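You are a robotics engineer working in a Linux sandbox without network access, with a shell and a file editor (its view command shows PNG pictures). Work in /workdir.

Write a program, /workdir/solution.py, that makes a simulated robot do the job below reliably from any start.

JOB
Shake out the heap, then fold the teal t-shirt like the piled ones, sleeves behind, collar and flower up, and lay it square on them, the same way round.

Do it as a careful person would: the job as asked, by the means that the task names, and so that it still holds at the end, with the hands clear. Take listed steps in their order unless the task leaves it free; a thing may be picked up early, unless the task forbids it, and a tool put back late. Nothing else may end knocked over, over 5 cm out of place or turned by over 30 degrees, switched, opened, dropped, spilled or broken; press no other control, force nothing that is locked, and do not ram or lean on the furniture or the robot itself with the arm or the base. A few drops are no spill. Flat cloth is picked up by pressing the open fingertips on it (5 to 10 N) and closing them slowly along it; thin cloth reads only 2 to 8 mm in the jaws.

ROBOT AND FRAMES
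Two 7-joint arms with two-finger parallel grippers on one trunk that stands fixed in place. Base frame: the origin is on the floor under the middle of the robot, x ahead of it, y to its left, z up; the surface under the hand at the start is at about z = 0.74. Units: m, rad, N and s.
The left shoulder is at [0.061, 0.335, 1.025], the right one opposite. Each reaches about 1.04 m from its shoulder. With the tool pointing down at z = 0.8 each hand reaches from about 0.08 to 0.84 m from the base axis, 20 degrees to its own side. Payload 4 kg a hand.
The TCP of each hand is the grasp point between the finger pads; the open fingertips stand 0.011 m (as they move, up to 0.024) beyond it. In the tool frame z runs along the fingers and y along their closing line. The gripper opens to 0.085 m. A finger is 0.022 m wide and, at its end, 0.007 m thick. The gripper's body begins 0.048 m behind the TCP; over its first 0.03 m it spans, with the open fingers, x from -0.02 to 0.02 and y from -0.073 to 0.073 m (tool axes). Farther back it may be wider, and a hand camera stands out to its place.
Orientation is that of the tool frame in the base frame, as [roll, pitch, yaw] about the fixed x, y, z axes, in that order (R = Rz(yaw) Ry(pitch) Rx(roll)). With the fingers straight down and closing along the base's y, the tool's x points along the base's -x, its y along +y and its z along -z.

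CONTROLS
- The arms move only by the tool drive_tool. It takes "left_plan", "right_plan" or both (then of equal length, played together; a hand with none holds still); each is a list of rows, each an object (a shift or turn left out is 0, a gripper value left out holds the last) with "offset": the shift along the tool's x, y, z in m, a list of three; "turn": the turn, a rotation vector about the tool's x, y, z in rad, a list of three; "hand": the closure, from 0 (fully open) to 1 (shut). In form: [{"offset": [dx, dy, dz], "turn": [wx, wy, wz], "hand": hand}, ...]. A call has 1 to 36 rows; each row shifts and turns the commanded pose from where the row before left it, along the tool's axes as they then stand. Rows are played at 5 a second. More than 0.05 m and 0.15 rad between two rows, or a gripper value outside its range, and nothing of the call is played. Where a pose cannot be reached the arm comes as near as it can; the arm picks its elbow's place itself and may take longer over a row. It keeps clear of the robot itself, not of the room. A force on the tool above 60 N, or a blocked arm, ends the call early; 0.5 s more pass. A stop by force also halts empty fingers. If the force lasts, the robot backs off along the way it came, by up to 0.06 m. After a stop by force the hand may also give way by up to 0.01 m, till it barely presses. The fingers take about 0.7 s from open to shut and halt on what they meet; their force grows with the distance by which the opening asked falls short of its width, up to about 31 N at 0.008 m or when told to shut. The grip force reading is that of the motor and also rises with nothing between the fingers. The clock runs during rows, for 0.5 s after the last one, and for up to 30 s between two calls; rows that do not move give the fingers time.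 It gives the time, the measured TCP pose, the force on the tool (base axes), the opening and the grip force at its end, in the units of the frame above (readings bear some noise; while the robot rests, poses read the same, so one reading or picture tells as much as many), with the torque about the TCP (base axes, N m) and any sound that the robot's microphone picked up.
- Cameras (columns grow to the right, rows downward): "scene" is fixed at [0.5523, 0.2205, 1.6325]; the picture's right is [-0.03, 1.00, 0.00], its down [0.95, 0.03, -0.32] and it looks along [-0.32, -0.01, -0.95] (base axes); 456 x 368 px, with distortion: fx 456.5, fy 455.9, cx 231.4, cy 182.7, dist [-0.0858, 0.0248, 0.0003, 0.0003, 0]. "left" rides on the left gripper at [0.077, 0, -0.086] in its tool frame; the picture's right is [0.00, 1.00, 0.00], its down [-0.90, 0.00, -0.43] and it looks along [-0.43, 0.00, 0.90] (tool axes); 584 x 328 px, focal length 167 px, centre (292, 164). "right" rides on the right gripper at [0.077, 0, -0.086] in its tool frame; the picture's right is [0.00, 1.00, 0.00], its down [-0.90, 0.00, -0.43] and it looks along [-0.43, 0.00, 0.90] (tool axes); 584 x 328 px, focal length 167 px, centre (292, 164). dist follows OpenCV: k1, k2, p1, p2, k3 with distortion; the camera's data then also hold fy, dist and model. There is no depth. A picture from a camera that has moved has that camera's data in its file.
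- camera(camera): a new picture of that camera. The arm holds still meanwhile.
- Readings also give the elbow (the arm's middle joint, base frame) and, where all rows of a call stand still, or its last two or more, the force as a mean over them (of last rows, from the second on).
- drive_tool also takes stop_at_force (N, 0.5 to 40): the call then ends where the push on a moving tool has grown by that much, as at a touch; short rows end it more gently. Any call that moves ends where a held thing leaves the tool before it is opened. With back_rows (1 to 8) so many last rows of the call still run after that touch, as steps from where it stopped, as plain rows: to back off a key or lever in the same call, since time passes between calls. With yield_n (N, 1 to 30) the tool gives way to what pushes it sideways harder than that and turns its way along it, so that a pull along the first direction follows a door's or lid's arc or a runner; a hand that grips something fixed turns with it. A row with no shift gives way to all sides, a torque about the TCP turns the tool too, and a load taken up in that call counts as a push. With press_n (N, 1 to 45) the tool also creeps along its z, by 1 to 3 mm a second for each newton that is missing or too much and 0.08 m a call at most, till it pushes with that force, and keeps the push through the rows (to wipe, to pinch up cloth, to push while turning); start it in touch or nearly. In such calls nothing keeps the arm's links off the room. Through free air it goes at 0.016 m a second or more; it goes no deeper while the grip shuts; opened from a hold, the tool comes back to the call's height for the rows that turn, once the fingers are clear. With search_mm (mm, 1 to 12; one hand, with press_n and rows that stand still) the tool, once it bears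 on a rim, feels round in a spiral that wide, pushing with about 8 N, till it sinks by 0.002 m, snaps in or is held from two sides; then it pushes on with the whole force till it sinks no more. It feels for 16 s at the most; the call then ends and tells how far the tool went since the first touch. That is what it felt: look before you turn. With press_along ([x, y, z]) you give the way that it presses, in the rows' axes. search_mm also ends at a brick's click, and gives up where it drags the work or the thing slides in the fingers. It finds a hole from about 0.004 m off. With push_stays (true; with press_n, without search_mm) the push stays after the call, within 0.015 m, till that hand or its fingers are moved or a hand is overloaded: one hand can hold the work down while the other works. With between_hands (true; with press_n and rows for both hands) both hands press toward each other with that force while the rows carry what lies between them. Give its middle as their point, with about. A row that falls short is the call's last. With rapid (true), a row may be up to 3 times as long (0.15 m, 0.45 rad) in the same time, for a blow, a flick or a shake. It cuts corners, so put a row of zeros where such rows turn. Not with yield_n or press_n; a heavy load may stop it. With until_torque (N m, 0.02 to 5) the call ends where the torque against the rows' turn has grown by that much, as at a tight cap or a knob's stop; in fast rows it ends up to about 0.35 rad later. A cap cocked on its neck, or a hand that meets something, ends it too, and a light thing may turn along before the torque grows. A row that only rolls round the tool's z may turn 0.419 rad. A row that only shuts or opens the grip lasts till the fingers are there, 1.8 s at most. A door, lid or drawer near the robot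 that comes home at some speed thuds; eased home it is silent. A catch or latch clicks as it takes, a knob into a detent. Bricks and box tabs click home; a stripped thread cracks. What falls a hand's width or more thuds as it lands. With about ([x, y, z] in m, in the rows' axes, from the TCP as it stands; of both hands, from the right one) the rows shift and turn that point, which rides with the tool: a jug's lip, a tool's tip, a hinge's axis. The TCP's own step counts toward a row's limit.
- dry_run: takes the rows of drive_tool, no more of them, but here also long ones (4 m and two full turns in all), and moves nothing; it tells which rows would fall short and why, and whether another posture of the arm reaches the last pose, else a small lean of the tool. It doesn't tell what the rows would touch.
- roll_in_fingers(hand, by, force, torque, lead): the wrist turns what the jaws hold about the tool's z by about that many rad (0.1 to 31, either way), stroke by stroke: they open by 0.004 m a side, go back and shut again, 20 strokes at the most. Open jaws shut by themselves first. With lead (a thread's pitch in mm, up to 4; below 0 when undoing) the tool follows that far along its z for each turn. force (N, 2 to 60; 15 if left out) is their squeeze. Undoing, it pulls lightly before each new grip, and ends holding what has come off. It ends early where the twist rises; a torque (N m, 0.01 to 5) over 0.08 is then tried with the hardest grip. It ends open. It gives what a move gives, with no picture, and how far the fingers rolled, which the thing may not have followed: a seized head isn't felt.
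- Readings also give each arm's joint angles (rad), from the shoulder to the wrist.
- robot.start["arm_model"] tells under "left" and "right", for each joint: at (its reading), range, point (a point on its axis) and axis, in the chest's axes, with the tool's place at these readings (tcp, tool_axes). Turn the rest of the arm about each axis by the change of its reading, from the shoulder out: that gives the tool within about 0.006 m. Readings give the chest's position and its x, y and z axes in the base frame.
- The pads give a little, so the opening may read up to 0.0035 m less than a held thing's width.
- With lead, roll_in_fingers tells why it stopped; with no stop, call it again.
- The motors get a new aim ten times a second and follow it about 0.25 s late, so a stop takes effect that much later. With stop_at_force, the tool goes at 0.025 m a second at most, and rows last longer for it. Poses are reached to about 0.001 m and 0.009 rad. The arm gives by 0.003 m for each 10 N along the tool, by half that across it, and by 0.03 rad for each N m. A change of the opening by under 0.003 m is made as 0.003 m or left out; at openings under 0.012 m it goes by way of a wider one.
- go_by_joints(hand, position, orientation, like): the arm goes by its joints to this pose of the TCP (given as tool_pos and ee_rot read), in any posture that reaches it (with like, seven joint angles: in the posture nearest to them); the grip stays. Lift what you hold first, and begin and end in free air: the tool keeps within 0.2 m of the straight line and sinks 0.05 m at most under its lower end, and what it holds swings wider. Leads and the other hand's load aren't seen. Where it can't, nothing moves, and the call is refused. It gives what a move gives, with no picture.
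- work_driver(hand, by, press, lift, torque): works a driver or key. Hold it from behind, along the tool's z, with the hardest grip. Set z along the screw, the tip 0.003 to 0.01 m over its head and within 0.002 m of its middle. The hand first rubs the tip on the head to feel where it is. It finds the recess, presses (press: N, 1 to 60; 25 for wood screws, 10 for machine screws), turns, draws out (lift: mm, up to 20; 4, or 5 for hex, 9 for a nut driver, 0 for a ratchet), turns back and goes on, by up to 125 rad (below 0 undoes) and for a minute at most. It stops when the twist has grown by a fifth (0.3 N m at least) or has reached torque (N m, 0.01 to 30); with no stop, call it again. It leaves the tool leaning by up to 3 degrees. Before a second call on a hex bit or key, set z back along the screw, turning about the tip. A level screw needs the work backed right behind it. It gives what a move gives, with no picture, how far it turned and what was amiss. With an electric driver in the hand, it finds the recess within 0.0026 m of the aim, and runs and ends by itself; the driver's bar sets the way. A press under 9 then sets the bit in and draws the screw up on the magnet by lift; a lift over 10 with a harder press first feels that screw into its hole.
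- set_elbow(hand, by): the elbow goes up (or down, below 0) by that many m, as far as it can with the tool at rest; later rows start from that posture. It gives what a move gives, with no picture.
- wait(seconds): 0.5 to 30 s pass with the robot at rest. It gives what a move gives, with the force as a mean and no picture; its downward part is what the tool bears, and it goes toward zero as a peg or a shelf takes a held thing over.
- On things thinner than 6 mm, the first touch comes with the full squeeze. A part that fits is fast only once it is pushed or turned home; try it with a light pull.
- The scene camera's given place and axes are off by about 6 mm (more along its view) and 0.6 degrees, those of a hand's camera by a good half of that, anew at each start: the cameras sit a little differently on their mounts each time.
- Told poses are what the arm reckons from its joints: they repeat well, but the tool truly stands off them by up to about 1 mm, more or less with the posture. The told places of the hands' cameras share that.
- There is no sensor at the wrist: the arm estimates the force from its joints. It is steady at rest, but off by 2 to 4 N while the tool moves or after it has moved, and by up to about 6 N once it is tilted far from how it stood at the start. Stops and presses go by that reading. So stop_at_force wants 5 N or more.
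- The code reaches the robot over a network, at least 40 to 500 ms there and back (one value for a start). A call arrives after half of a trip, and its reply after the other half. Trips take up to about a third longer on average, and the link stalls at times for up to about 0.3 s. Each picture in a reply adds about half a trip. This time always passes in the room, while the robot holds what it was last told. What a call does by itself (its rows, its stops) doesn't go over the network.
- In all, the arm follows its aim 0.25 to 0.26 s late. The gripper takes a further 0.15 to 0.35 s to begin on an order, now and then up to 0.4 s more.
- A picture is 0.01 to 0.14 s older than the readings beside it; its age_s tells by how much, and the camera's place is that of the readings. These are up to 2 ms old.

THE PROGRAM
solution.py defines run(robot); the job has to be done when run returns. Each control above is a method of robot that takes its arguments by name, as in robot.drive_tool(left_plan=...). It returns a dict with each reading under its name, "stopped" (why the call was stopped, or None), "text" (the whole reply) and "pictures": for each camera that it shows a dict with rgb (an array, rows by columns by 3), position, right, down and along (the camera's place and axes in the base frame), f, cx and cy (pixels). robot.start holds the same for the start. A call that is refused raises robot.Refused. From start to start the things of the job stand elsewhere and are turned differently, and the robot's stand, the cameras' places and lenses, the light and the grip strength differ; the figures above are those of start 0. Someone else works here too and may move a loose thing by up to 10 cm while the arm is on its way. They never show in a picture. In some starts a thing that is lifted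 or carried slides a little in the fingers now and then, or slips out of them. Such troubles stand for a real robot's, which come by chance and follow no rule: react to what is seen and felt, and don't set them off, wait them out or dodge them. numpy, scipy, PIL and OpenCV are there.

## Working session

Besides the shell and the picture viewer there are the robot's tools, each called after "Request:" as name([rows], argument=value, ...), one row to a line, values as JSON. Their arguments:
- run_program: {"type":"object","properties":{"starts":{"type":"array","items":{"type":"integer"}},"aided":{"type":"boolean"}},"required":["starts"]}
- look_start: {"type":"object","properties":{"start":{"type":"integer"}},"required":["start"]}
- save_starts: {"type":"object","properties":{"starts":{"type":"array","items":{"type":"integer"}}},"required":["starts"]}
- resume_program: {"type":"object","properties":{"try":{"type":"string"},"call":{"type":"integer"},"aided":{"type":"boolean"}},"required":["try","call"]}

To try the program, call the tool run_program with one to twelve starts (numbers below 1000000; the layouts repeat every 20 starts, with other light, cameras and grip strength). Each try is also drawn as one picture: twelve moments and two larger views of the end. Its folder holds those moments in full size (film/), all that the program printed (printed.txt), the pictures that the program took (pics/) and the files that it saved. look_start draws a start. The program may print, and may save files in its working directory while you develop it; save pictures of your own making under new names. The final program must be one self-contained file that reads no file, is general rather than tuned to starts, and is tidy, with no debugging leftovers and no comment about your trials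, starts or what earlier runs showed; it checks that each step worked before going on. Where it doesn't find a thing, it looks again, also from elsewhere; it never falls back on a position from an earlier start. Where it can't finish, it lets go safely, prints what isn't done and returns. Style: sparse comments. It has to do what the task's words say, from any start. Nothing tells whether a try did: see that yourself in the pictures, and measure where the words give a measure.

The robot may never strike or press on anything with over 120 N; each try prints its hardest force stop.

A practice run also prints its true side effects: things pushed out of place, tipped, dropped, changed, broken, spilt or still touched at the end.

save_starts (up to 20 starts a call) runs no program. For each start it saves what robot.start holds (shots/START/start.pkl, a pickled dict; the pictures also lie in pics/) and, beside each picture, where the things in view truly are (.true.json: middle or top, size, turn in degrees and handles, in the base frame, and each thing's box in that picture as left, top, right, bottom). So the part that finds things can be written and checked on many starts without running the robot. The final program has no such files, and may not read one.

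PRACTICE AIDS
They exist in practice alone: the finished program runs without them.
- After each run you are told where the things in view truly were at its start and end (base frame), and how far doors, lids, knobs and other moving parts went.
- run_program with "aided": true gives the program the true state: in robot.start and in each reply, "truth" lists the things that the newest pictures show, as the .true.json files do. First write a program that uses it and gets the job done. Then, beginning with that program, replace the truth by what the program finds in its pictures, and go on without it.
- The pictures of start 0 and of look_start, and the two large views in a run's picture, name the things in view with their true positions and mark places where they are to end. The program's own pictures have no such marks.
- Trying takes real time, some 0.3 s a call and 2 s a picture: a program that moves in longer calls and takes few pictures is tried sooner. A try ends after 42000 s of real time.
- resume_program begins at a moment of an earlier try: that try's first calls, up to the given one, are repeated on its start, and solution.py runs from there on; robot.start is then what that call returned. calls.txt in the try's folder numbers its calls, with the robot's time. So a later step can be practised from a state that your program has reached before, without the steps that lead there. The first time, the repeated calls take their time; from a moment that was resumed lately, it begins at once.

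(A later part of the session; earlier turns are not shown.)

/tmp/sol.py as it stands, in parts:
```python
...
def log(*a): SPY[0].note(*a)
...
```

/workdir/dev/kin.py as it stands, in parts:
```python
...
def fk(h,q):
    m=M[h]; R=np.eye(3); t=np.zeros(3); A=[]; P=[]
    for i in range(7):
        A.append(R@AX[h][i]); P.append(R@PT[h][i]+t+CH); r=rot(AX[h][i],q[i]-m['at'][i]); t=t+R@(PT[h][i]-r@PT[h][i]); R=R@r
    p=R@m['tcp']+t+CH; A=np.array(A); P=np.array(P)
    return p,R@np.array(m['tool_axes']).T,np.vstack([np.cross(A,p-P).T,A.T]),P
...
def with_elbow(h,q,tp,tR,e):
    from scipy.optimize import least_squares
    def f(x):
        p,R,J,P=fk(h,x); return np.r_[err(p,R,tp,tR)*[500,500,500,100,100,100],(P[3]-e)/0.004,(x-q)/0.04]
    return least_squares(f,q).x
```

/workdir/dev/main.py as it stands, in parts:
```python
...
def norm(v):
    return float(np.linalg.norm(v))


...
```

```bash
cd /workdir; cat >> dev/kin.py <<'E'
def chain(h,q):
    p,R,J,P=fk(h,q); return [P[1],P[3],P[5],p-0.05*R[:,2]]
def gap(ql,qr):
    a,b=chain('left',ql),chain('right',qr); t=np.linspace(0,1,12)[:,None]; best=(9,)
    for i in range(3):
        for j in range(3):
            A=a[i]+(a[i+1]-a[i])*t; B=b[j]+(b[j+1]-b[j])*t; d=np.linalg.norm(A[:,None]-B,axis=2)
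            k=np.unravel_index(d.argmin(),d.shape); best=min(best,(round(float(d.min()),3),round(i+k[0]/11,1),round(j+k[1]/11,1)))
    return best
E
python3 - <<'E'
import re,sys,numpy as np; sys.path.insert(0,'dev')
from kin import *
out=[]
for d in (0,1,3,6,7,9):
    L=open(f'runs/008_start{d}/log.txt').read().split('\n')
    for i,l in enumerate(L):
        if 'drive_tool' in l and L[i+1].startswith('      l') and L[i+2].startswith('      r'):
            g=lambda k,s:np.array(eval(re.search(k+r'=(\[.*?\])',s)[1]))
            qs=[]
            for h,s in (('left',L[i+1]),('right',L[i+2])):
                q=g('q',s); _,R,_,_=fk(h,q); qs.append(with_elbow(h,q,g(' p',s),R,g(' e',s)))
            out.append((gap(*qs),d,l.split()[0],l.split()[3],'MEET' if 'meet' in l else ''))
out.sort()
for o in out[:60]: print(*o)
E
```

```text
(0.078, np.float64(0.8), np.float64(2.5)) 1 68 [lay_by_hem] 
(0.078, np.float64(0.8), np.float64(2.5)) 7 100 [lay_by_hem] 
(0.079, np.float64(0.8), np.float64(2.4)) 6 51 [lay_by_hem] 
(0.082, np.float64(0.8), np.float64(2.5)) 6 84 [lay_by_hem] 
(0.082, np.float64(0.8), np.float64(2.5)) 9 52 [lay_by_hem] 
(0.083, np.float64(0.8), np.float64(2.5)) 9 86 [lay_by_hem] 
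(0.087, np.float64(0.8), np.float64(2.5)) 7 136 [lay_by_hem] 
(0.09, np.float64(0.8), np.float64(2.5)) 3 104 [lay_by_hem] 
(0.092, np.float64(2.0), np.float64(1.5)) 0 116 [lay_by_hem/pinch] 
(0.094, np.float64(0.8), np.float64(2.5)) 3 65 [lay_by_hem] 
(0.094, np.float64(2.0), np.float64(1.4)) 0 67 [lay_by_hem/pinch] 
(0.095, np.float64(2.0), np.float64(1.3)) 1 80 [lay_by_hem/pinch] MEET
(0.096, np.float64(0.5), np.float64(1.9)) 3 146 [fold/fold_over/let_go] 
(0.096, np.float64(0.8), np.float64(2.4)) 0 53 [lay_by_hem] 
(0.099, np.float64(0.8), np.float64(2.5)) 0 140 [lay_by_hem] 
(0.102, np.float64(2.0), np.float64(1.4)) 0 70 [lay_by_hem/pinch] 
(0.103, np.float64(2.0), np.float64(1.4)) 0 69 [lay_by_hem/pinch] 
(0.103, np.float64(2.0), np.float64(1.5)) 1 87 [lay_by_hem/spread] MEET
(0.104, np.float64(0.5), np.float64(2.0)) 6 127 [fold/fold_over/let_go] 
(0.104, np.float64(0.8), np.float64(2.5)) 1 107 [lay_by_hem] 
(0.105, np.float64(2.0), np.float64(1.5)) 9 67 [lay_by_hem/spread] MEET
(0.106, np.float64(0.6), np.float64(1.9)) 9 128 [fold/fold_over/let_go] 
(0.106, np.float64(2.0), np.float64(1.4)) 9 64 [lay_by_hem/pinch] 
(0.106, np.float64(2.0), np.float64(1.5)) 6 60 [lay_by_hem/pinch] 
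(0.108, np.float64(2.0), np.float64(1.3)) 1 77 [lay_by_hem/pinch] MEET
(0.109, np.float64(2.0), np.float64(1.3)) 3 80 [lay_by_hem/pinch] MEET
(0.109, np.float64(2.0), np.float64(1.4)) 0 66 [lay_by_hem/pinch] MEET
(0.11, np.float64(2.0), np.float64(1.2)) 7 114 [lay_by_hem/pinch] 
(0.111, np.float64(2.0), np.float64(1.3)) 3 79 [lay_by_hem/pinch] 
(0.112, np.float64(2.0), np.float64(1.3)) 7 109 [lay_by_hem/pinch] MEET
(0.112, np.float64(2.0), np.float64(1.4)) 0 68 [lay_by_hem/pinch] 
(0.114, np.float64(2.0), np.float64(1.5)) 6 63 [lay_by_hem/pinch] 
(0.115, np.float64(0.5), np.float64(2.0)) 0 182 [fold/fold_over/let_go] 
(0.115, np.float64(0.7), np.float64(2.0)) 6 130 [place/pinch] 
(0.115, np.float64(2.0), np.float64(1.3)) 3 74 [lay_by_hem/pinch] MEET
(0.115, np.float64(2.1), np.float64(1.3)) 9 61 [lay_by_hem/pinch] MEET
(0.116, np.float64(2.0), np.float64(1.3)) 7 113 [lay_by_hem/pinch] 
(0.117, np.float64(2.0), np.float64(1.3)) 1 84 [lay_by_hem/pinch] 
(0.117, np.float64(2.0), np.float64(1.4)) 0 62 [lay_by_hem/pinch] MEET
(0.117, np.float64(2.0), np.float64(1.4)) 3 82 [lay_by_hem/pinch] 
(0.118, np.float64(2.0), np.float64(1.2)) 1 81 [lay_by_hem/pinch] 
(0.118, np.float64(2.0), np.float64(1.5)) 3 85 [lay_by_hem/spread] MEET
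(0.119, np.float64(2.0), np.float64(1.3)) 1 83 [lay_by_hem/pinch] 
(0.12, np.float64(2.0), np.float64(1.5)) 7 117 [lay_by_hem/spread] MEET
(0.122, np.float64(2.0), np.float64(1.4)) 0 119 [lay_by_hem/pinch] 
(0.123, np.float64(0.5), np.float64(1.8)) 3 143 [fold/fold_over] 
(0.124, np.float64(1.8), np.float64(2.0)) 6 77 [lay_by_hem/pinch] 
(0.126, np.float64(1.3), np.float64(2.0)) 0 185 [place/pinch] 
(0.127, np.float64(2.0), np.float64(1.3)) 3 78 [lay_by_hem/pinch] MEET
(0.127, np.float64(2.0), np.float64(1.3)) 3 81 [lay_by_hem/pinch] 
(0.128, np.float64(2.0), np.float64(1.4)) 0 65 [lay_by_hem/pinch] MEET
(0.129, np.float64(0.5), np.float64(1.8)) 9 125 [fold/fold_over] 
(0.129, np.float64(0.5), np.float64(1.9)) 6 124 [fold/fold_over] 
(0.129, np.float64(1.3), np.float64(2.0)) 7 142 [lay_by_hem/let_go] 
(0.131, np.float64(0.5), np.float64(2.0)) 1 152 [fold/fold_over/let_go] 
(0.133, np.float64(1.2), np.float64(2.0)) 6 57 [lay_by_hem/let_go] 
(0.134, np.float64(1.4), np.float64(2.0)) 1 110 [lay_by_hem] 
(0.134, np.float64(2.1), np.float64(1.3)) 3 77 [lay_by_hem/pinch] MEET
(0.137, np.float64(0.6), np.float64(1.9)) 6 133 [place/pinch] 
(0.137, np.float64(1.4), np.float64(2.0)) 0 146 [lay_by_hem/let_go] 
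```

```bash
cd /workdir; for d in 0 1 3 6 7 9; do grep -A5 -E "\[lay_by_hem\] drive_tool left_plan=1[01] " runs/008_start$d/log.txt | grep -E "lay_by_hem\] (camera|drive)" | sed -E 's/rt=[0-9]+ //; s/own=\[\[[^]]*\], \[[^]]*\], //' | cut -c1-150; done; grep -n "rtt\|trip\|network" runs/008_start6/calls.txt | head -3; sed -n 50,56p runs/008_start6/calls.txt | cut -c1-200
```

```text
53 t=132.6 [lay_by_hem] drive_tool left_plan=11 right_plan=11 rapid=True
54 t=132.6 [lay_by_hem] camera scene [0.645, 0.529, 0.826], [0.344, 0.522, 0.823]] neck=[0.522, 0.578, 0.769] open=0.2 top=1.169
55 t=132.6 [lay_by_hem] camera right [0.672, 0.458, 0.834], [0.339, 0.49, 0.826]] neck=[0.526, 0.462, 0.77] open=0.18 top=1.168
56 t=137.0 [lay_by_hem] drive_tool left_plan=13 right_plan=13 rapid=True
107 t=245.8 [lay_by_hem] drive_tool left_plan=11 right_plan=11 rapid=True || stops so far: 1
108 t=245.8 [lay_by_hem] camera scene [0.714, 0.43, 0.833], [0.409, 0.446, 0.809]] neck=[0.56, 0.434, 0.771] open=0.2 top=1.179
109 t=245.8 [lay_by_hem] camera right [0.718, 0.497, 0.833], [0.409, 0.496, 0.811]] neck=[0.562, 0.49, 0.771] open=0.12 top=1.179
110 t=250.1 [lay_by_hem] drive_tool left_plan=13 right_plan=13 rapid=True || stops so far: 1
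140 t=310.2 [lay_by_hem] drive_tool left_plan=11 right_plan=11 rapid=True || stops so far: 1
141 t=310.2 [lay_by_hem] camera scene [0.342, 0.546, 0.819], [0.598, 0.474, 0.823]] neck=[0.485, 0.534, 0.763] open=0.13 top=1.171
142 t=310.2 [lay_by_hem] camera right [0.371, 0.531, 0.817], [0.652, 0.469, 0.821]] neck=[0.489, 0.483, 0.765] open=0.14 top=1.172
143 t=314.4 [lay_by_hem] drive_tool left_plan=13 right_plan=13 rapid=True || stops so far: 1
68 t=147.3 [lay_by_hem] drive_tool left_plan=11 right_plan=11 rapid=True
69 t=147.3 [lay_by_hem] camera scene [0.663, 0.461, 0.817], [0.347, 0.502, 0.828]] neck=[0.47, 0.447, 0.758] open=0.16 top=1.172
70 t=147.3 [lay_by_hem] camera right [0.633, 0.496, 0.81], [0.347, 0.535, 0.831]] neck=[0.468, 0.497, 0.755] open=0.14 top=1.172
71 t=152.0 [lay_by_hem] drive_tool left_plan=14 right_plan=14 rapid=True
107 t=225.0 [lay_by_hem] drive_tool left_plan=11 right_plan=11 rapid=True
108 t=225.0 [lay_by_hem] camera scene [0.352, 0.468, 0.85], [0.632, 0.459, 0.822]] neck=[0.432, 0.442, 0.781] open=0.2 top=1.179
109 t=225.0 [lay_by_hem] camera right [0.374, 0.514, 0.849], [0.636, 0.502, 0.821]] neck=[0.433, 0.468, 0.779] open=0.15 top=1.179
110 t=228.9 [lay_by_hem] drive_tool left_plan=14 right_plan=14 rapid=True
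65 t=169.2 [lay_by_hem] drive_tool left_plan=11 right_plan=11 rapid=True
66 t=169.2 [lay_by_hem] camera scene [0.648, 0.47, 0.83], [0.316, 0.492, 0.826]] neck=[0.51, 0.486, 0.75] open=0.13 top=1.168
67 t=169.2 [lay_by_hem] camera right [0.625, 0.553, 0.83], [0.317, 0.564, 0.833]] neck=[0.507, 0.582, 0.757] open=0.28 top=1.167
68 t=174.1 [lay_by_hem] drive_tool left_plan=14 right_plan=14 rapid=True
104 t=253.7 [lay_by_hem] drive_tool left_plan=11 right_plan=11 rapid=True
105 t=253.7 [lay_by_hem] camera scene [0.324, 0.52, 0.833], [0.678, 0.489, 0.824]] neck=[0.475, 0.54, 0.756] open=0.15 top=1.169
106 t=253.7 [lay_by_hem] camera right [0.336, 0.507, 0.834], [0.662, 0.527, 0.822]] neck=[0.476, 0.457, 0.757] open=0.17 top=1.169
107 t=258.4 [lay_by_hem] drive_tool left_plan=14 right_plan=14 rapid=True
51 t=119.3 [lay_by_hem] drive_tool left_plan=11 right_plan=11 rapid=True
52 t=119.3 [lay_by_hem] camera scene [0.664, 0.518, 0.817], [0.32, 0.513, 0.832]] neck=[0.488, 0.504, 0.76] open=0.12 top=1.172
53 t=119.3 [lay_by_hem] camera right [0.654, 0.532, 0.816], [0.33, 0.526, 0.831]] neck=[0.487, 0.533, 0.759] open=0.15 top=1.172
54 t=123.5 [lay_by_hem] drive_tool left_plan=13 right_plan=13 rapid=True
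84 t=175.4 [lay_by_hem] drive_tool left_plan=11 right_plan=11 rapid=True
85 t=175.4 [lay_by_hem] camera scene [0.308, 0.587, 0.843], [0.656, 0.633, 0.839]] neck=[0.473, 0.621, 0.775] open=0.25 top=1.178
86 t=175.4 [lay_by_hem] camera right [0.308, 0.581, 0.839], [0.678, 0.595, 0.827]] neck=[0.475, 0.624, 0.774] open=0.25 top=1.176
87 t=178.8 [lay_by_hem] drive_tool left_plan=13 right_plan=13 rapid=True
39 t=90.3 [lay_by_hem] drive_tool left_plan=11 right_plan=11 rapid=True
40 t=90.3 [lay_by_hem] camera scene [0.419, 0.445, 0.823], [0.711, 0.471, 1.173]] neck=[0.65, 0.459, 0.918] open=0.18 top=1.177
41 t=90.3 [lay_by_hem] camera right [0.42, 0.449, 0.824], [0.711, 0.471, 1.172]] neck=[0.649, 0.447, 0.919] open=0.19 top=1.176
42 t=94.0 [lay_by_hem] drive_tool left_plan=13 right_plan=13 rapid=True
100 t=241.3 [lay_by_hem] drive_tool left_plan=11 right_plan=11 rapid=True || stops so far: 1
101 t=241.3 [lay_by_hem] camera scene [0.647, 0.563, 0.813], [0.318, 0.513, 0.825]] neck=[0.49, 0.599, 0.77] open=0.27 top=1.165
102 t=241.3 [lay_by_hem] camera right [0.639, 0.498, 0.809], [0.347, 0.445, 0.829]] neck=[0.497, 0.471, 0.755] open=0.11 top=1.166
103 t=245.4 [lay_by_hem] drive_tool left_plan=14 right_plan=14 rapid=True || stops so far: 1
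136 t=315.0 [lay_by_hem] drive_tool left_plan=11 right_plan=11 rapid=True || stops so far: 1
137 t=315.0 [lay_by_hem] camera scene [0.322, 0.563, 0.83], [0.66, 0.577, 0.836]] neck=[0.469, 0.618, 0.781] open=0.27 top=1.174
138 t=315.0 [lay_by_hem] camera right [0.313, 0.511, 0.822], [0.648, 0.503, 0.828]] neck=[0.478, 0.536, 0.761] open=0.15 top=1.174
139 t=319.7 [lay_by_hem] drive_tool left_plan=14 right_plan=14 rapid=True || stops so far: 1
52 t=123.8 [lay_by_hem] drive_tool left_plan=11 right_plan=11 rapid=True
53 t=123.8 [lay_by_hem] camera scene [0.678, 0.485, 0.818], [0.33, 0.491, 0.819]] neck=[0.506, 0.487, 0.752] open=0.14 top=1.169
54 t=123.8 [lay_by_hem] camera right [0.657, 0.515, 0.817], [0.348, 0.518, 0.818]] neck=[0.507, 0.553, 0.755] open=0.2 top=1.169
55 t=128.8 [lay_by_hem] drive_tool left_plan=14 right_plan=14 rapid=True
86 t=199.8 [lay_by_hem] drive_tool left_plan=11 right_plan=11 rapid=True
87 t=199.8 [lay_by_hem] camera scene [0.325, 0.506, 0.834], [0.656, 0.522, 0.827]] neck=[0.474, 0.553, 0.769] open=0.17 top=1.172
88 t=199.8 [lay_by_hem] camera right [0.325, 0.432, 0.841], [0.648, 0.482, 0.827]] neck=[0.479, 0.442, 0.769] open=0.2 top=1.173
89 t=204.1 [lay_by_hem] drive_tool left_plan=14 right_plan=14 rapid=True
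50 115.4 s drive_tool
51 119.3 s drive_tool
52 119.4 s camera
53 119.5 s camera
54 123.5 s drive_tool
55 123.5 s camera
56 123.6 s camera
```

```bash
cd /workdir; R=runs/008_start; BOX="(0.2,0.76,-0.08,0.6)" python3 dev/om.py /tmp/a.png 6 0.0022 ${R}0/c028_left.png ${R}1/c030_left.png ${R}3/c028_left.png ${R}6/c028_left.png ${R}7/c028_left.png ${R}9/c028_left.png ${R}0/c042_left.png ${R}1/c043_left.png ${R}3/c040_left.png ${R}6/c040_left.png ${R}7/c047_left.png ${R}9/c041_left.png ${R}0/c096_left.png ${R}1/c056_left.png ${R}3/c054_left.png ${R}6/c073_left.png ${R}7/c077_left.png ${R}9/c075_left.png ${R}0/c061_left.png ${R}1/c076_left.png ${R}3/c073_left.png ${R}6/c059_left.png ${R}7/c089_left.png ${R}9/c060_left.png
```

```text
(no output)
```

View /tmp/a.png

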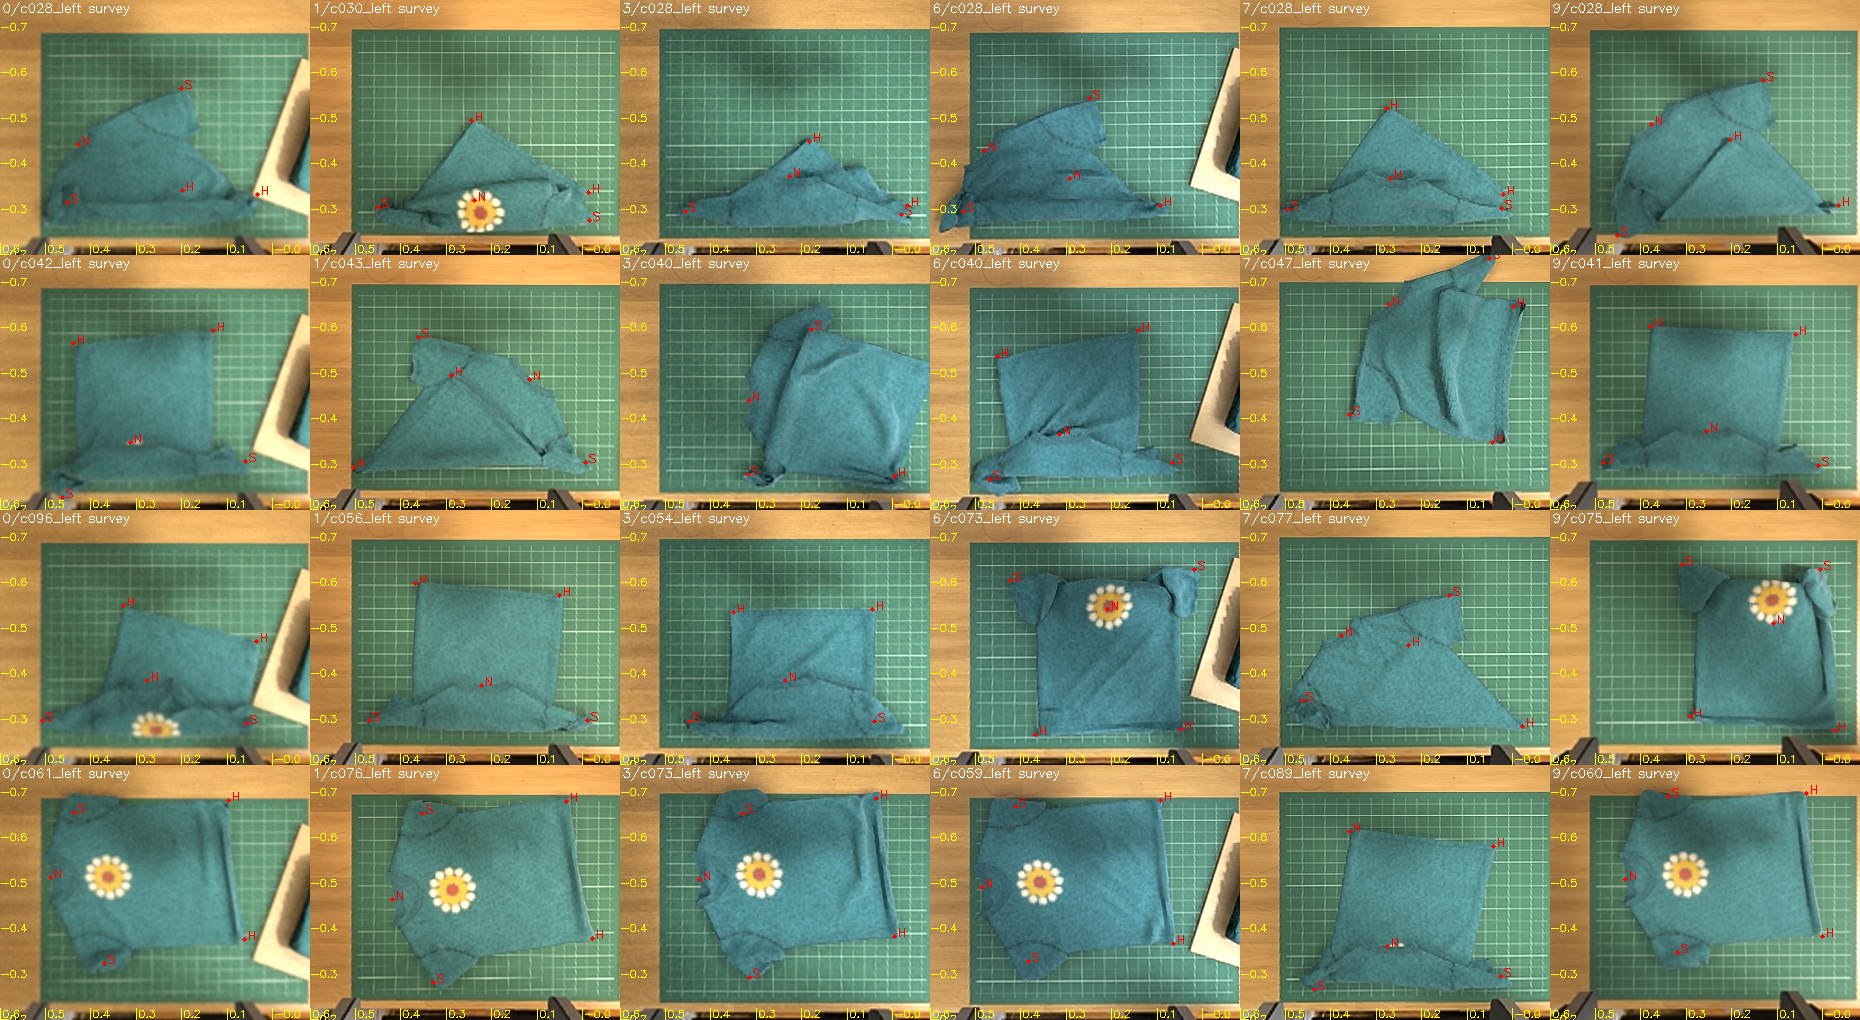

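```bash
cd /workdir; cat > dev/chain.py <<'E'
import numpy as np
def run(rows,start,L=0.415,n=22,drag=0.4,mu=0.5,rowt=0.2,kb=0.02,tail=0.8):
    """rows: TCP (y,h) per row. All of drag, mu, rowt may be arrays (batch)."""
    drag,mu,rowt=np.broadcast_arrays(*map(np.atleast_1d,(drag,mu,rowt))); B=len(mu); l=L/n; dt=0.002
    way=np.array([start]+list(rows)); x=np.zeros((B,n+1,2)); x[...,0]=start[0]; x[...,1]=start[1]-0.024-l*np.arange(n+1); v=np.zeros_like(x)
    hand=np.tile(np.array(start,float),(B,1)); hv=hand*0; far=np.full(B,-9.); T=len(rows)*rowt.max()+tail; film=[]
    for k in range(int(T/dt)):
        u=np.clip((k*dt-0.1)/rowt,0,len(rows)); aim=np.c_[np.interp(u,np.arange(len(way)),way[:,0]),np.interp(u,np.arange(len(way)),way[:,1])]
        w=14; hv+=dt*(w*w*(aim-hand)-2*w*hv); hand=hand+dt*hv
        v[...,1]-=9.81*dt; v*=1-drag[:,None,None]*dt; p=x+dt*v; push=np.zeros((B,n+1))
        m=(p[:,:-2]+p[:,2:])/2-p[:,1:-1]; p[:,1:-1]+=kb*m; p[:,:-2]-=kb*m/2; p[:,2:]-=kb*m/2
        for it in range(14):
            p[:,0]=hand-[0,0.022]
            for o in (0,1):
                a,b=p[:,o:-1:2],p[:,o+1::2]; d=b-a; r=np.linalg.norm(d,axis=2,keepdims=True); c=0.5*(1-l/r)*d; a+=c; b-=c
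            pen=np.maximum(0.002-p[...,1],0); p[...,1]+=pen; push+=pen
            sl=p[...,0]-x[...,0]; p[...,0]-=np.clip(sl,-mu[:,None]*pen,mu[:,None]*pen)
        v=(p-x)/dt; x=p; far=np.maximum(far,x[...,0].max(1))
        if k%100==0: film.append(x.copy())
    return x,far,film
def legs(start,*ls):
    out=[]; p=np.array(start,float)
    for y,h,n in ls:
        q=np.array([y,h]); out+=[p+(q-p)*(i+1)/n for i in range(n)]; p=q
    return out
G=np.array([(d,m,r) for d in (0.2,1.2) for m in (0.35,0.8) for r in (0.2,0.23,0.27)]).T
def show(name,start,*ls):
    x,far,_=run(legs(start,*ls),start,drag=G[0],mu=G[1],rowt=G[2])
    print(name.ljust(14),'tip',np.round(1000*(x[:,-1,0]-x[:,0,0])).astype(int),'far',np.round(far.max(),2))
if __name__=='__main__':
    show('oldA',(0.49,0.43),(0.47,0.38,2),(0.09,0.06,9),(0.036,0.03,3))
    show('oldB',(0.46,0.43),(0.44,0.38,2),(0.16,0.06,8),(0.106,0.03,3))
    for top,h in ((0.44,0.50),(0.44,0.47),(0.41,0.50),(0.46,0.47)):
        for n1 in (3,5):
            for n2 in (6,8):
                show(f'{top} {h} {n1} {n2}',(0.24,h),(top,h,n1),(0.17,0.09,n2),(0.10,0.04,2))
E
time python3 dev/chain.py
```

```text
oldA           tip [414 414 414 414 414 414 414 414 414 414 414 414] far 0.5
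oldB           tip [363 365 366 361 363 362 362 367 370 363 364 364] far 0.48
0.44 0.5 3 6   tip [298 298 308 362 345 340 366 352 348 392 382 368] far 0.57
0.44 0.5 3 8   tip [260 260 288 330 314 315 343 335 334 372 356 348] far 0.57
0.44 0.5 5 6   tip [344 337 361 348 339 359 348 345 354 355 348 354] far 0.48
0.44 0.5 5 8   tip [329 343 345 340 343 361 343 346 351 357 353 359] far 0.47
0.44 0.47 3 6  tip [339 335 337 386 377 344 362 357 383 373 373 388] far 0.57
0.44 0.47 3 8  tip [316 312 330 365 356 357 374 364 359 393 376 373] far 0.57
0.44 0.47 5 6  tip [360 298 323 363 298 329 335 298 332 335 335 335] far 0.49
0.44 0.47 5 8  tip [353 319 332 359 325 336 335 335 335 335 335 336] far 0.49
0.41 0.5 3 6   tip [298 298 299 353 336 325 350 341 331 364 353 343] far 0.53
0.41 0.5 3 8   tip [260 260 260 320 298 299 331 319 312 351 339 328] far 0.53
0.41 0.5 5 6   tip [320 305 334 323 311 327 311 311 331 327 312 324] far 0.46
0.41 0.5 5 8   tip [298 310 324 313 314 332 323 319 327 330 325 329] far 0.44
0.46 0.47 3 6  tip [336 335 351 395 386 384 373 397 386 373 411 403] far 0.61
0.46 0.47 3 8  tip [298 322 341 374 365 369 381 377 377 411 401 394] far 0.61
0.46 0.47 5 6  tip [378 336 335 390 336 336 335 336 336 335 336 336] far 0.51
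0.46 0.47 5 8  tip [386 335 336 377 336 336 335 336 336 373 336 336] far 0.51
real	0m35.090s
user	0m34.804s
sys	0m0.033s
```

```bash
cd /workdir/dev && wc -l main.py dbg.py && sed -n 1,420p main.py
```

```text
  815 main.py
   90 dbg.py
  905 total
"""Shakes out a heaped t-shirt, folds it like the piled ones and lays it on the pile.

The shirt is hung from one tip, then from pairs of corners, until its hem shows. By the hem it is
laid face down; sides and hem are folded onto its back, and it is turned over onto the pile.
"""
from collections import namedtuple

import cv2
import numpy as np
from scipy import ndimage
from scipy.spatial.transform import Rotation as Rot

TABLE = 0.74
HANDS = ("left", "right")
SIDE = {"left": 1, "right": -1}
SHOULDER = {hand: np.array([0.06, 0.333 * side, 1.025]) for hand, side in SIDE.items()}
UPPER_ARM, FOREARM, WRIST = 0.421, 0.314, 0.31
NEAREST, REACH = 0.25, 0.712
FINGERTIP = 0.0243
FULL_OPENING = 0.0852
LEFT_LIMIT = 0.53
BODY_WIDTH, BODY_LENGTH, HEM_TO_FLOWER = 0.305, 0.40, 0.25
CELL = 0.002
MAP_CORNER = np.array([1.0, 0.68])
MAP_SHAPE = (400, 620)

Pose = namedtuple("Pose", "p facing lean")
Grip = namedtuple("Grip", "xy facing lean")


class Setback(Exception):
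    """A step did not work; the shirt has to be looked at anew."""


# Geometry

def norm(v):
    return float(np.linalg.norm(v))


def unit(v):
    return np.asarray(v, float) / max(norm(v), 1e-9)


def heading(v):
    return float(np.arctan2(v[1], v[0]))


def toward(angle):
    return np.array([np.cos(angle), np.sin(angle)])


def wrap(angle, period=2 * np.pi):
    return (angle + period / 2) % period - period / 2


def above(xy, height):
    return np.array([xy[0], xy[1], TABLE + height])


class Frame:
    """Axes on the table: the first runs along `angle`, the second to its left."""

    def __init__(self, origin, angle):
        self.origin, self.angle = np.asarray(origin, float), angle
        self.along, self.across = toward(angle), toward(angle + np.pi / 2)

    def local(self, xy):
        return (xy - self.origin) @ self.along, (xy - self.origin) @ self.across

    def world(self, s, t):
        return self.origin + s * self.along + t * self.across


# Pictures

MAP_XY = (MAP_CORNER - CELL * np.moveaxis(np.indices(MAP_SHAPE), 0, -1)).astype(np.float32)


def to_cell(xy):
    return tuple(np.round((MAP_CORNER - xy) / CELL).astype(int))


def disc(radius):
    size = 2 * int(radius / CELL) + 1
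    return cv2.getStructuringElement(cv2.MORPH_ELLIPSE, (size, size))


def project(pic, points):
    d = np.asarray(points, np.float32) - np.asarray(pic["position"], np.float32)
    x, y, z = (d @ np.asarray(pic[k], np.float32) for k in ("right", "down", "along"))
    ahead = z > 1e-3
    x, y = x / np.maximum(z, 1e-3), y / np.maximum(z, 1e-3)
    if pic.get("dist") is not None:
        k1, k2, p1, p2, k3 = (float(k) for k in pic["dist"])
        r2 = np.minimum(x * x + y * y, 1.0)
        gain = 1 + r2 * (k1 + r2 * (k2 + r2 * k3))
        x, y = (x * gain + 2 * p1 * x * y + p2 * (r2 + 2 * x * x),
                y * gain + 2 * p2 * x * y + p1 * (r2 + 2 * y * y))
    u, v = pic["f"] * x + pic["cx"], pic.get("fy", pic["f"]) * y + pic["cy"]
    return np.where(ahead, u, -1e4).astype(np.float32), np.where(ahead, v, -1e4).astype(np.float32)


def to_map(pic, mask, height):
    """A mask of the picture as seen from straight above, if it lies at this height."""
    u, v = project(pic, np.dstack([MAP_XY, np.full(MAP_SHAPE, TABLE + height, np.float32)]))
    return cv2.remap(mask.astype(np.float32), u, v, cv2.INTER_LINEAR) > 0.5


def chroma(pic):
    light = np.log(cv2.GaussianBlur(pic["rgb"].astype(np.float32), (0, 0), 1.0) + 4)
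    return light[..., 2] - light[..., 1], light[..., 1] - light[..., 0]


def mat_colour(pic):
    """The green mat is the colour reference of each camera."""
    blue, green = chroma(pic)
    mat = (green > 0.22) & (pic["rgb"][..., 1] > 50)
    return float(np.percentile(blue[mat], 35)), float(np.median(green[mat]))


def teal(pic, mat):
    blue, green = chroma(pic)
    mask = ((blue - mat[0] > 0.09) & (green - mat[1] > -0.13)).astype(np.uint8)
    return cv2.morphologyEx(mask, cv2.MORPH_OPEN, np.ones((3, 3), np.uint8))


def blobs(mask, least_area):
    mask = cv2.morphologyEx(mask.astype(np.uint8), cv2.MORPH_CLOSE, np.ones((3, 3), np.uint8))
    count, labels, stats, _ = cv2.connectedComponentsWithStats(mask)
    areas = stats[:, cv2.CC_STAT_AREA] * CELL ** 2
    return [labels == i for i in sorted(range(1, count), key=lambda i: -areas[i]) if areas[i] >= least_area]


class Patch:
    """A piece of teal cloth on the map."""

    def __init__(self, teal_cells):
        self.teal = teal_cells
        self.mask = ndimage.binary_fill_holes(teal_cells)
        self.xy = MAP_XY[self.mask].astype(float)
        self.middle = self.xy.mean(0)

    def inward(self, tip):
        return unit(self.xy[np.linalg.norm(self.xy - tip, axis=1) < 0.05].mean(0) - tip)

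    def extreme(self, score):
        return self.xy[score > score.max() - 0.003].mean(0)

    def tips(self):
        """What stands out of the bulk, the farthest first."""
        core = cv2.morphologyEx(self.mask.astype(np.uint8), cv2.MORPH_OPEN, disc(0.05))
        out = cv2.distanceTransform(1 - core, cv2.DIST_L2, 5)[self.mask] * CELL
        if not core.any():
            out = np.linalg.norm(self.xy - self.middle, axis=1)
        found = []
        while len(found) < 4 and out.max() >= 0:
            found.append(self.xy[out.argmax()])
            out[np.linalg.norm(self.xy - found[-1], axis=1) < 0.07] = -1
        return found


class Pile(Frame):
    """The top shirt of the pile; its first axis points to the collar."""

    def __init__(self, patch, flower, height):
        best = None
        for angle in heading(patch.middle - flower) + np.radians(np.arange(-35, 35, 0.5)):
            s, t = Frame(patch.middle, angle).local(patch.xy[::3])
            low = s < np.percentile(s, 75)
            slack = np.ptp(t) * (np.percentile(s, 75) - s.min()) - 3 * CELL ** 2 * low.sum()
            if best is None or slack < best[0]:
                best = slack, angle
        frame = Frame(patch.middle, best[1])
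        s, t = frame.local(patch.xy)
        super().__init__(frame.world((s.min() + s.max()) / 2, (t.min() + t.max()) / 2), best[1])
        self.length, self.width, self.height, self.flower = np.ptp(s) + 0.014, np.ptp(t) + 0.01, height, flower

    def corners(self, margin=0.0):
        return np.array([self.world(i * (self.length / 2 + margin), j * (self.width / 2 + margin))
                         for i in (-1, 1) for j in (-1, 1)])

    def near(self, xy, margin):
        s, t = self.local(xy)
        return abs(s) < self.length / 2 + margin and abs(t) < self.width / 2 + margin

    def blank(self, pic, mask):
        u, v = project(pic, [above(xy, z) for xy in self.corners(0.015) for z in (0.0, self.height)])
        if u.min() > -5e3:
            cv2.fillConvexPoly(mask, cv2.convexHull(np.c_[u, v].astype(np.int32)), 0)
        return mask


def flowered(cells):
    """Flat, squarish teal things with a whole flower on them, each with the flower's place."""
    found = []
    for blob in blobs(cells, 0.012):
        patch = Patch(blob)
        holes = blobs(patch.mask & ~patch.teal, 0.004)
        size = cv2.minAreaRect(patch.xy.astype(np.float32))[1]
        if holes and len(patch.xy) * CELL ** 2 > 0.82 * size[0] * size[1]:
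            found.append((patch, MAP_XY[holes[0]].mean(0).astype(float)))
    return found


class Body(Frame):
    """The part of a shirt next to its hem, as a rectangle; the first axis runs from hem to collar."""

    def __init__(self, patch, angles, depth=0.16):
        xy = patch.xy[::3]

        def fit(angle):
            s, t = Frame((0, 0), angle).local(xy)
            hem = np.partition(s, 150)[150] - 150 * 3 * CELL ** 2 / BODY_WIDTH
            zone = (s < hem + depth)
            low, high = np.percentile(t[zone], [5, 95])
            low, high = low - (high - low) / 18, high + (high - low) / 18
            inside = (zone & (s > hem) & (t > low) & (t < high)).sum()
            return inside / (zone.sum() + depth * (high - low) / (3 * CELL ** 2) - inside), angle, hem, low, high

        coarse = max(fit(angle) for angle in angles)[1]
        self.match, angle, hem, low, high = max(fit(coarse + d) for d in np.radians(np.arange(-3, 3.1, 0.5)))
        super().__init__(Frame((0, 0), angle).world(hem, (low + high) / 2), angle)
        self.patch, self.width = patch, high - low
        self.s, self.t = self.local(patch.xy)
        self.length = self.s[np.abs(self.t) < 0.08].max()

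    def face_up(self):
        spot = np.linalg.norm(MAP_XY - self.world(HEM_TO_FLOWER, 0), axis=2) < 0.04
        return self.patch.teal[spot].mean() < 0.6

    def side_at(self, s, side):
        return side * (side * self.t[np.abs(self.s - s) < 0.008]).max()

    def hem_at(self, t):
        return self.s[np.abs(self.t - t) < 0.008].min()

    def corner(self, side):
        return self.patch.extreme(np.where(self.s < 0.12, side * self.t - self.s, -1.0))


# Arms

def lean_turn(lean):
    return Rot.from_rotvec([-lean[1], lean[0], 0.0])


def tool_axes(pose):
    """Fingers down, camera on the side `facing`, the wrist leaning by the vector `lean`."""
    return (lean_turn(pose.lean) * Rot.from_euler("z", pose.facing)).as_matrix() @ np.diag([1.0, -1.0, -1.0])


def azimuth(hand, xy):
    return heading(np.asarray(xy)[:2] - SHOULDER[hand][:2])


def tool_up(lean):
    return np.append(np.sin(norm(lean)) * unit(lean), np.cos(norm(lean)))


def stance(hand, p, lean):
    """The wrist's distance from the shoulder, and how far the tool bends down from the forearm."""
    way = p + WRIST * tool_up(lean) - SHOULDER[hand]
    span = norm(way)
    cosine = (FOREARM ** 2 + span ** 2 - UPPER_ARM ** 2) / (2 * FOREARM * span)
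    slope = np.arcsin(way[2] / span) - np.arccos(np.clip(cosine, -1, 1))
    return span, slope + np.pi / 2 + np.dot(lean, unit(way[:2]))


def too_far(hand, p, lean, reach=REACH, most_bend=1.95):
    span, bend = stance(hand, p, lean)
    return span > reach or bend > most_bend


def too_near(hand, p, lean):
    span, bend = stance(hand, p, lean)
    return span < NEAREST or bend < 0.12


def reachable(hand, pose, *limits):
    """The pose, leaning as little more as the arm needs to get there."""
    lean, nudge = np.asarray(pose.lean, float), 0.02 * toward(azimuth(hand, pose.p))
    while too_far(hand, pose.p, lean, *limits) and norm(lean - nudge) < 1.6:
        lean = lean - nudge
    while too_near(hand, pose.p, lean) and norm(lean + nudge) < 1.6:
        lean = lean + nudge
    return pose._replace(lean=lean)


def easy_lean(hand, p):
    return reachable(hand, Pose(p, 0.0, np.zeros(2)), 0.69 if p[2] > TABLE + 0.15 else REACH, 1.8).lean


def easy_facing(hand, xy, angle):
    """Of the two equal ways to set the jaws, the one nearer the middle of the wrist's range."""
    return azimuth(hand, xy) + wrap(angle - azimuth(hand, xy), np.pi)


def plan_grip(hand, xy, facing, lean=(0.0, 0.0)):
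    """The grip nearest the wished one that the arm reaches with both fingertips on the table."""
    if xy[1] > LEFT_LIMIT + 0.03:
        raise Setback("the cloth lies too near the wall")
    wished = float(np.dot(lean, toward(facing)))
    options = [(abs(tilt - wished) + abs(swing), facing + swing, tilt)
               for swing in np.arange(-15, 16) * 0.1 for tilt in wished + np.arange(-16, 17) * 0.05]
    for _, angle, tilt in sorted(options):
        if not any(test(hand, above(xy, FINGERTIP), tilt * toward(angle)) for test in (too_far, too_near)):
            return Grip(np.asarray(xy, float), angle, tilt * toward(angle))
    raise Setback(f"the {hand} hand cannot reach the cloth")


def line_angle(left, right):
    """Heading from the right hand to the left, which never points to the right."""
    return np.pi / 2 + wrap(heading(left - right) - np.pi / 2)


def between(start, end, part, paired):
    if part == 0:
        return start
    poses = {hand: Pose(*(a + (b - a) * part for a, b in zip(start[hand], end[hand]))) for hand in start}
    if paired and len(poses) == 2:
        ends = [(line_angle(at["left"].p, at["right"].p), norm((at["left"].p - at["right"].p)[:2])) for at in (start, end)]
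        angle, span = (a + (b - a) * part for a, b in zip(*ends))
        middle = (poses["left"].p + poses["right"].p)[:2] / 2
        for hand, side in SIDE.items():
            poses[hand].p[:2] = middle + side * span / 2 * toward(angle)
    return {hand: reachable(hand, pose) for hand, pose in poses.items()}


class Arms:
    def __init__(self, robot):
        self.robot, self.state, self.pose = robot, robot.start, {}
        for hand in HANDS:
            self.read_pose(hand)

    def read_pose(self, hand):
        p = np.array(self.state[hand + "_tool_pos"], float)
        axes = Rot.from_euler("xyz", self.state[hand + "_ee_rot"]).as_matrix()
        lean = unit(-axes[:2, 2]) * np.arccos(np.clip(-axes[2, 2], -1, 1))
        near = azimuth(hand, p) - SIDE[hand] * self.state[hand + "_joint angles"][6]
        if hand in self.pose:
            near = self.pose[hand].facing
        self.pose[hand] = Pose(p, near + wrap(heading(lean_turn(lean).inv().apply(axes[:, 0])) - near), lean)

    def holds(self, hand):
        return 0.0012 < self.state[hand + "_gripper_width"] < 0.03

    def call(self, control, **arguments):
        self.state = getattr(self.robot, control)(**arguments)
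        return not self.state["stopped"]

    def go_by_joints(self, hand, pose, like):
        rpy = Rot.from_matrix(tool_axes(pose)).as_euler("xyz")
        self.call("go_by_joints", hand=hand, position=pose.p.tolist(), orientation=rpy.tolist(), like=like)
        self.pose[hand] = pose
        self.read_pose(hand)

    def settle(self):
        self.call("wait", seconds=0.5)
        for hand in HANDS:
            self.read_pose(hand)

    def play(self, rows, **options):
        """rows: for each row, hand -> (pose, opening or None). True if all of them were played."""
        for first in range(0, len(rows), 36):
            plans, rapid = {}, False
            for row in rows[first:first + 36]:
                for hand, (pose, opening) in row.items():
                    axes = tool_axes(self.pose[hand])
                    offset = axes.T @ (pose.p - self.pose[hand].p)
                    turn = Rot.from_matrix(axes.T @ tool_axes(pose)).as_rotvec()
                    entry = {"offset": offset.tolist(), "turn": turn.tolist()}
                    if opening is not None:
                        entry["hand"] = float(np.clip(1 - opening / FULL_OPENING, 0, 1))
                    plans.setdefault(hand + "_plan", []).append(entry)
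                    rapid = rapid or norm(offset) > 0.0499 or norm(turn) > 0.1499
                    self.pose[hand] = pose
            done = self.call("drive_tool", **plans, **options, **({"rapid": True} if rapid else {}))
            for hand in rows[0]:
                if not done or "press_n" in options or norm(self.state[hand + "_tool_pos"] - self.pose[hand].p) > 0.015:
                    self.read_pose(hand)
            if not done:
                return False
        return True

    def move(self, *legs, turn=0.24, paired=False, **options):
        """Each leg maps hands to a dict of p, facing, lean, opening and step (metres a row).

        Paired hands swing round their common middle, so their distance changes evenly.
        """
        now = {hand: self.pose[hand] for hand in HANDS if any(hand in leg for leg in legs)}
        rows = []
        for leg in legs:
            goal = dict(now)
            for hand, way in leg.items():
                p = np.asarray(way.get("p", now[hand].p), float)
                lean = way.get("lean", easy_lean(hand, p) if "p" in way else now[hand].lean)
                goal[hand] = reachable(hand, Pose(p, way.get("facing", now[hand].facing), lean))
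            step = min(way.get("step", 0.07) for way in leg.values())
            for count in range(1, 200):
                path = [between(now, goal, k / count, paired) for k in range(count + 1)]
                if all(norm(b[hand].p - a[hand].p) <= step + 1e-6 and
                       np.hypot(b[hand].facing - a[hand].facing, norm(b[hand].lean - a[hand].lean)) <= turn
                       for a, b in zip(path, path[1:]) for hand in now):
                    break
            rows += [{hand: (pose, leg.get(hand, {}).get("opening")) for hand, pose in poses.items()}
                     for poses in path[1:]]
            now = goal
        return self.play(rows, **options)

    def line(self):
        """Middle, heading from the right hand to the left, and distance of the two hands."""
        left, right = self.pose["left"].p, self.pose["right"].p
        return (left + right)[:2] / 2, line_angle(left, right), norm(left - right)


class Hold:
    """Both hands on a level line, each keeping its facing relative to that line."""

    def __init__(self, arms, spread=None):
```

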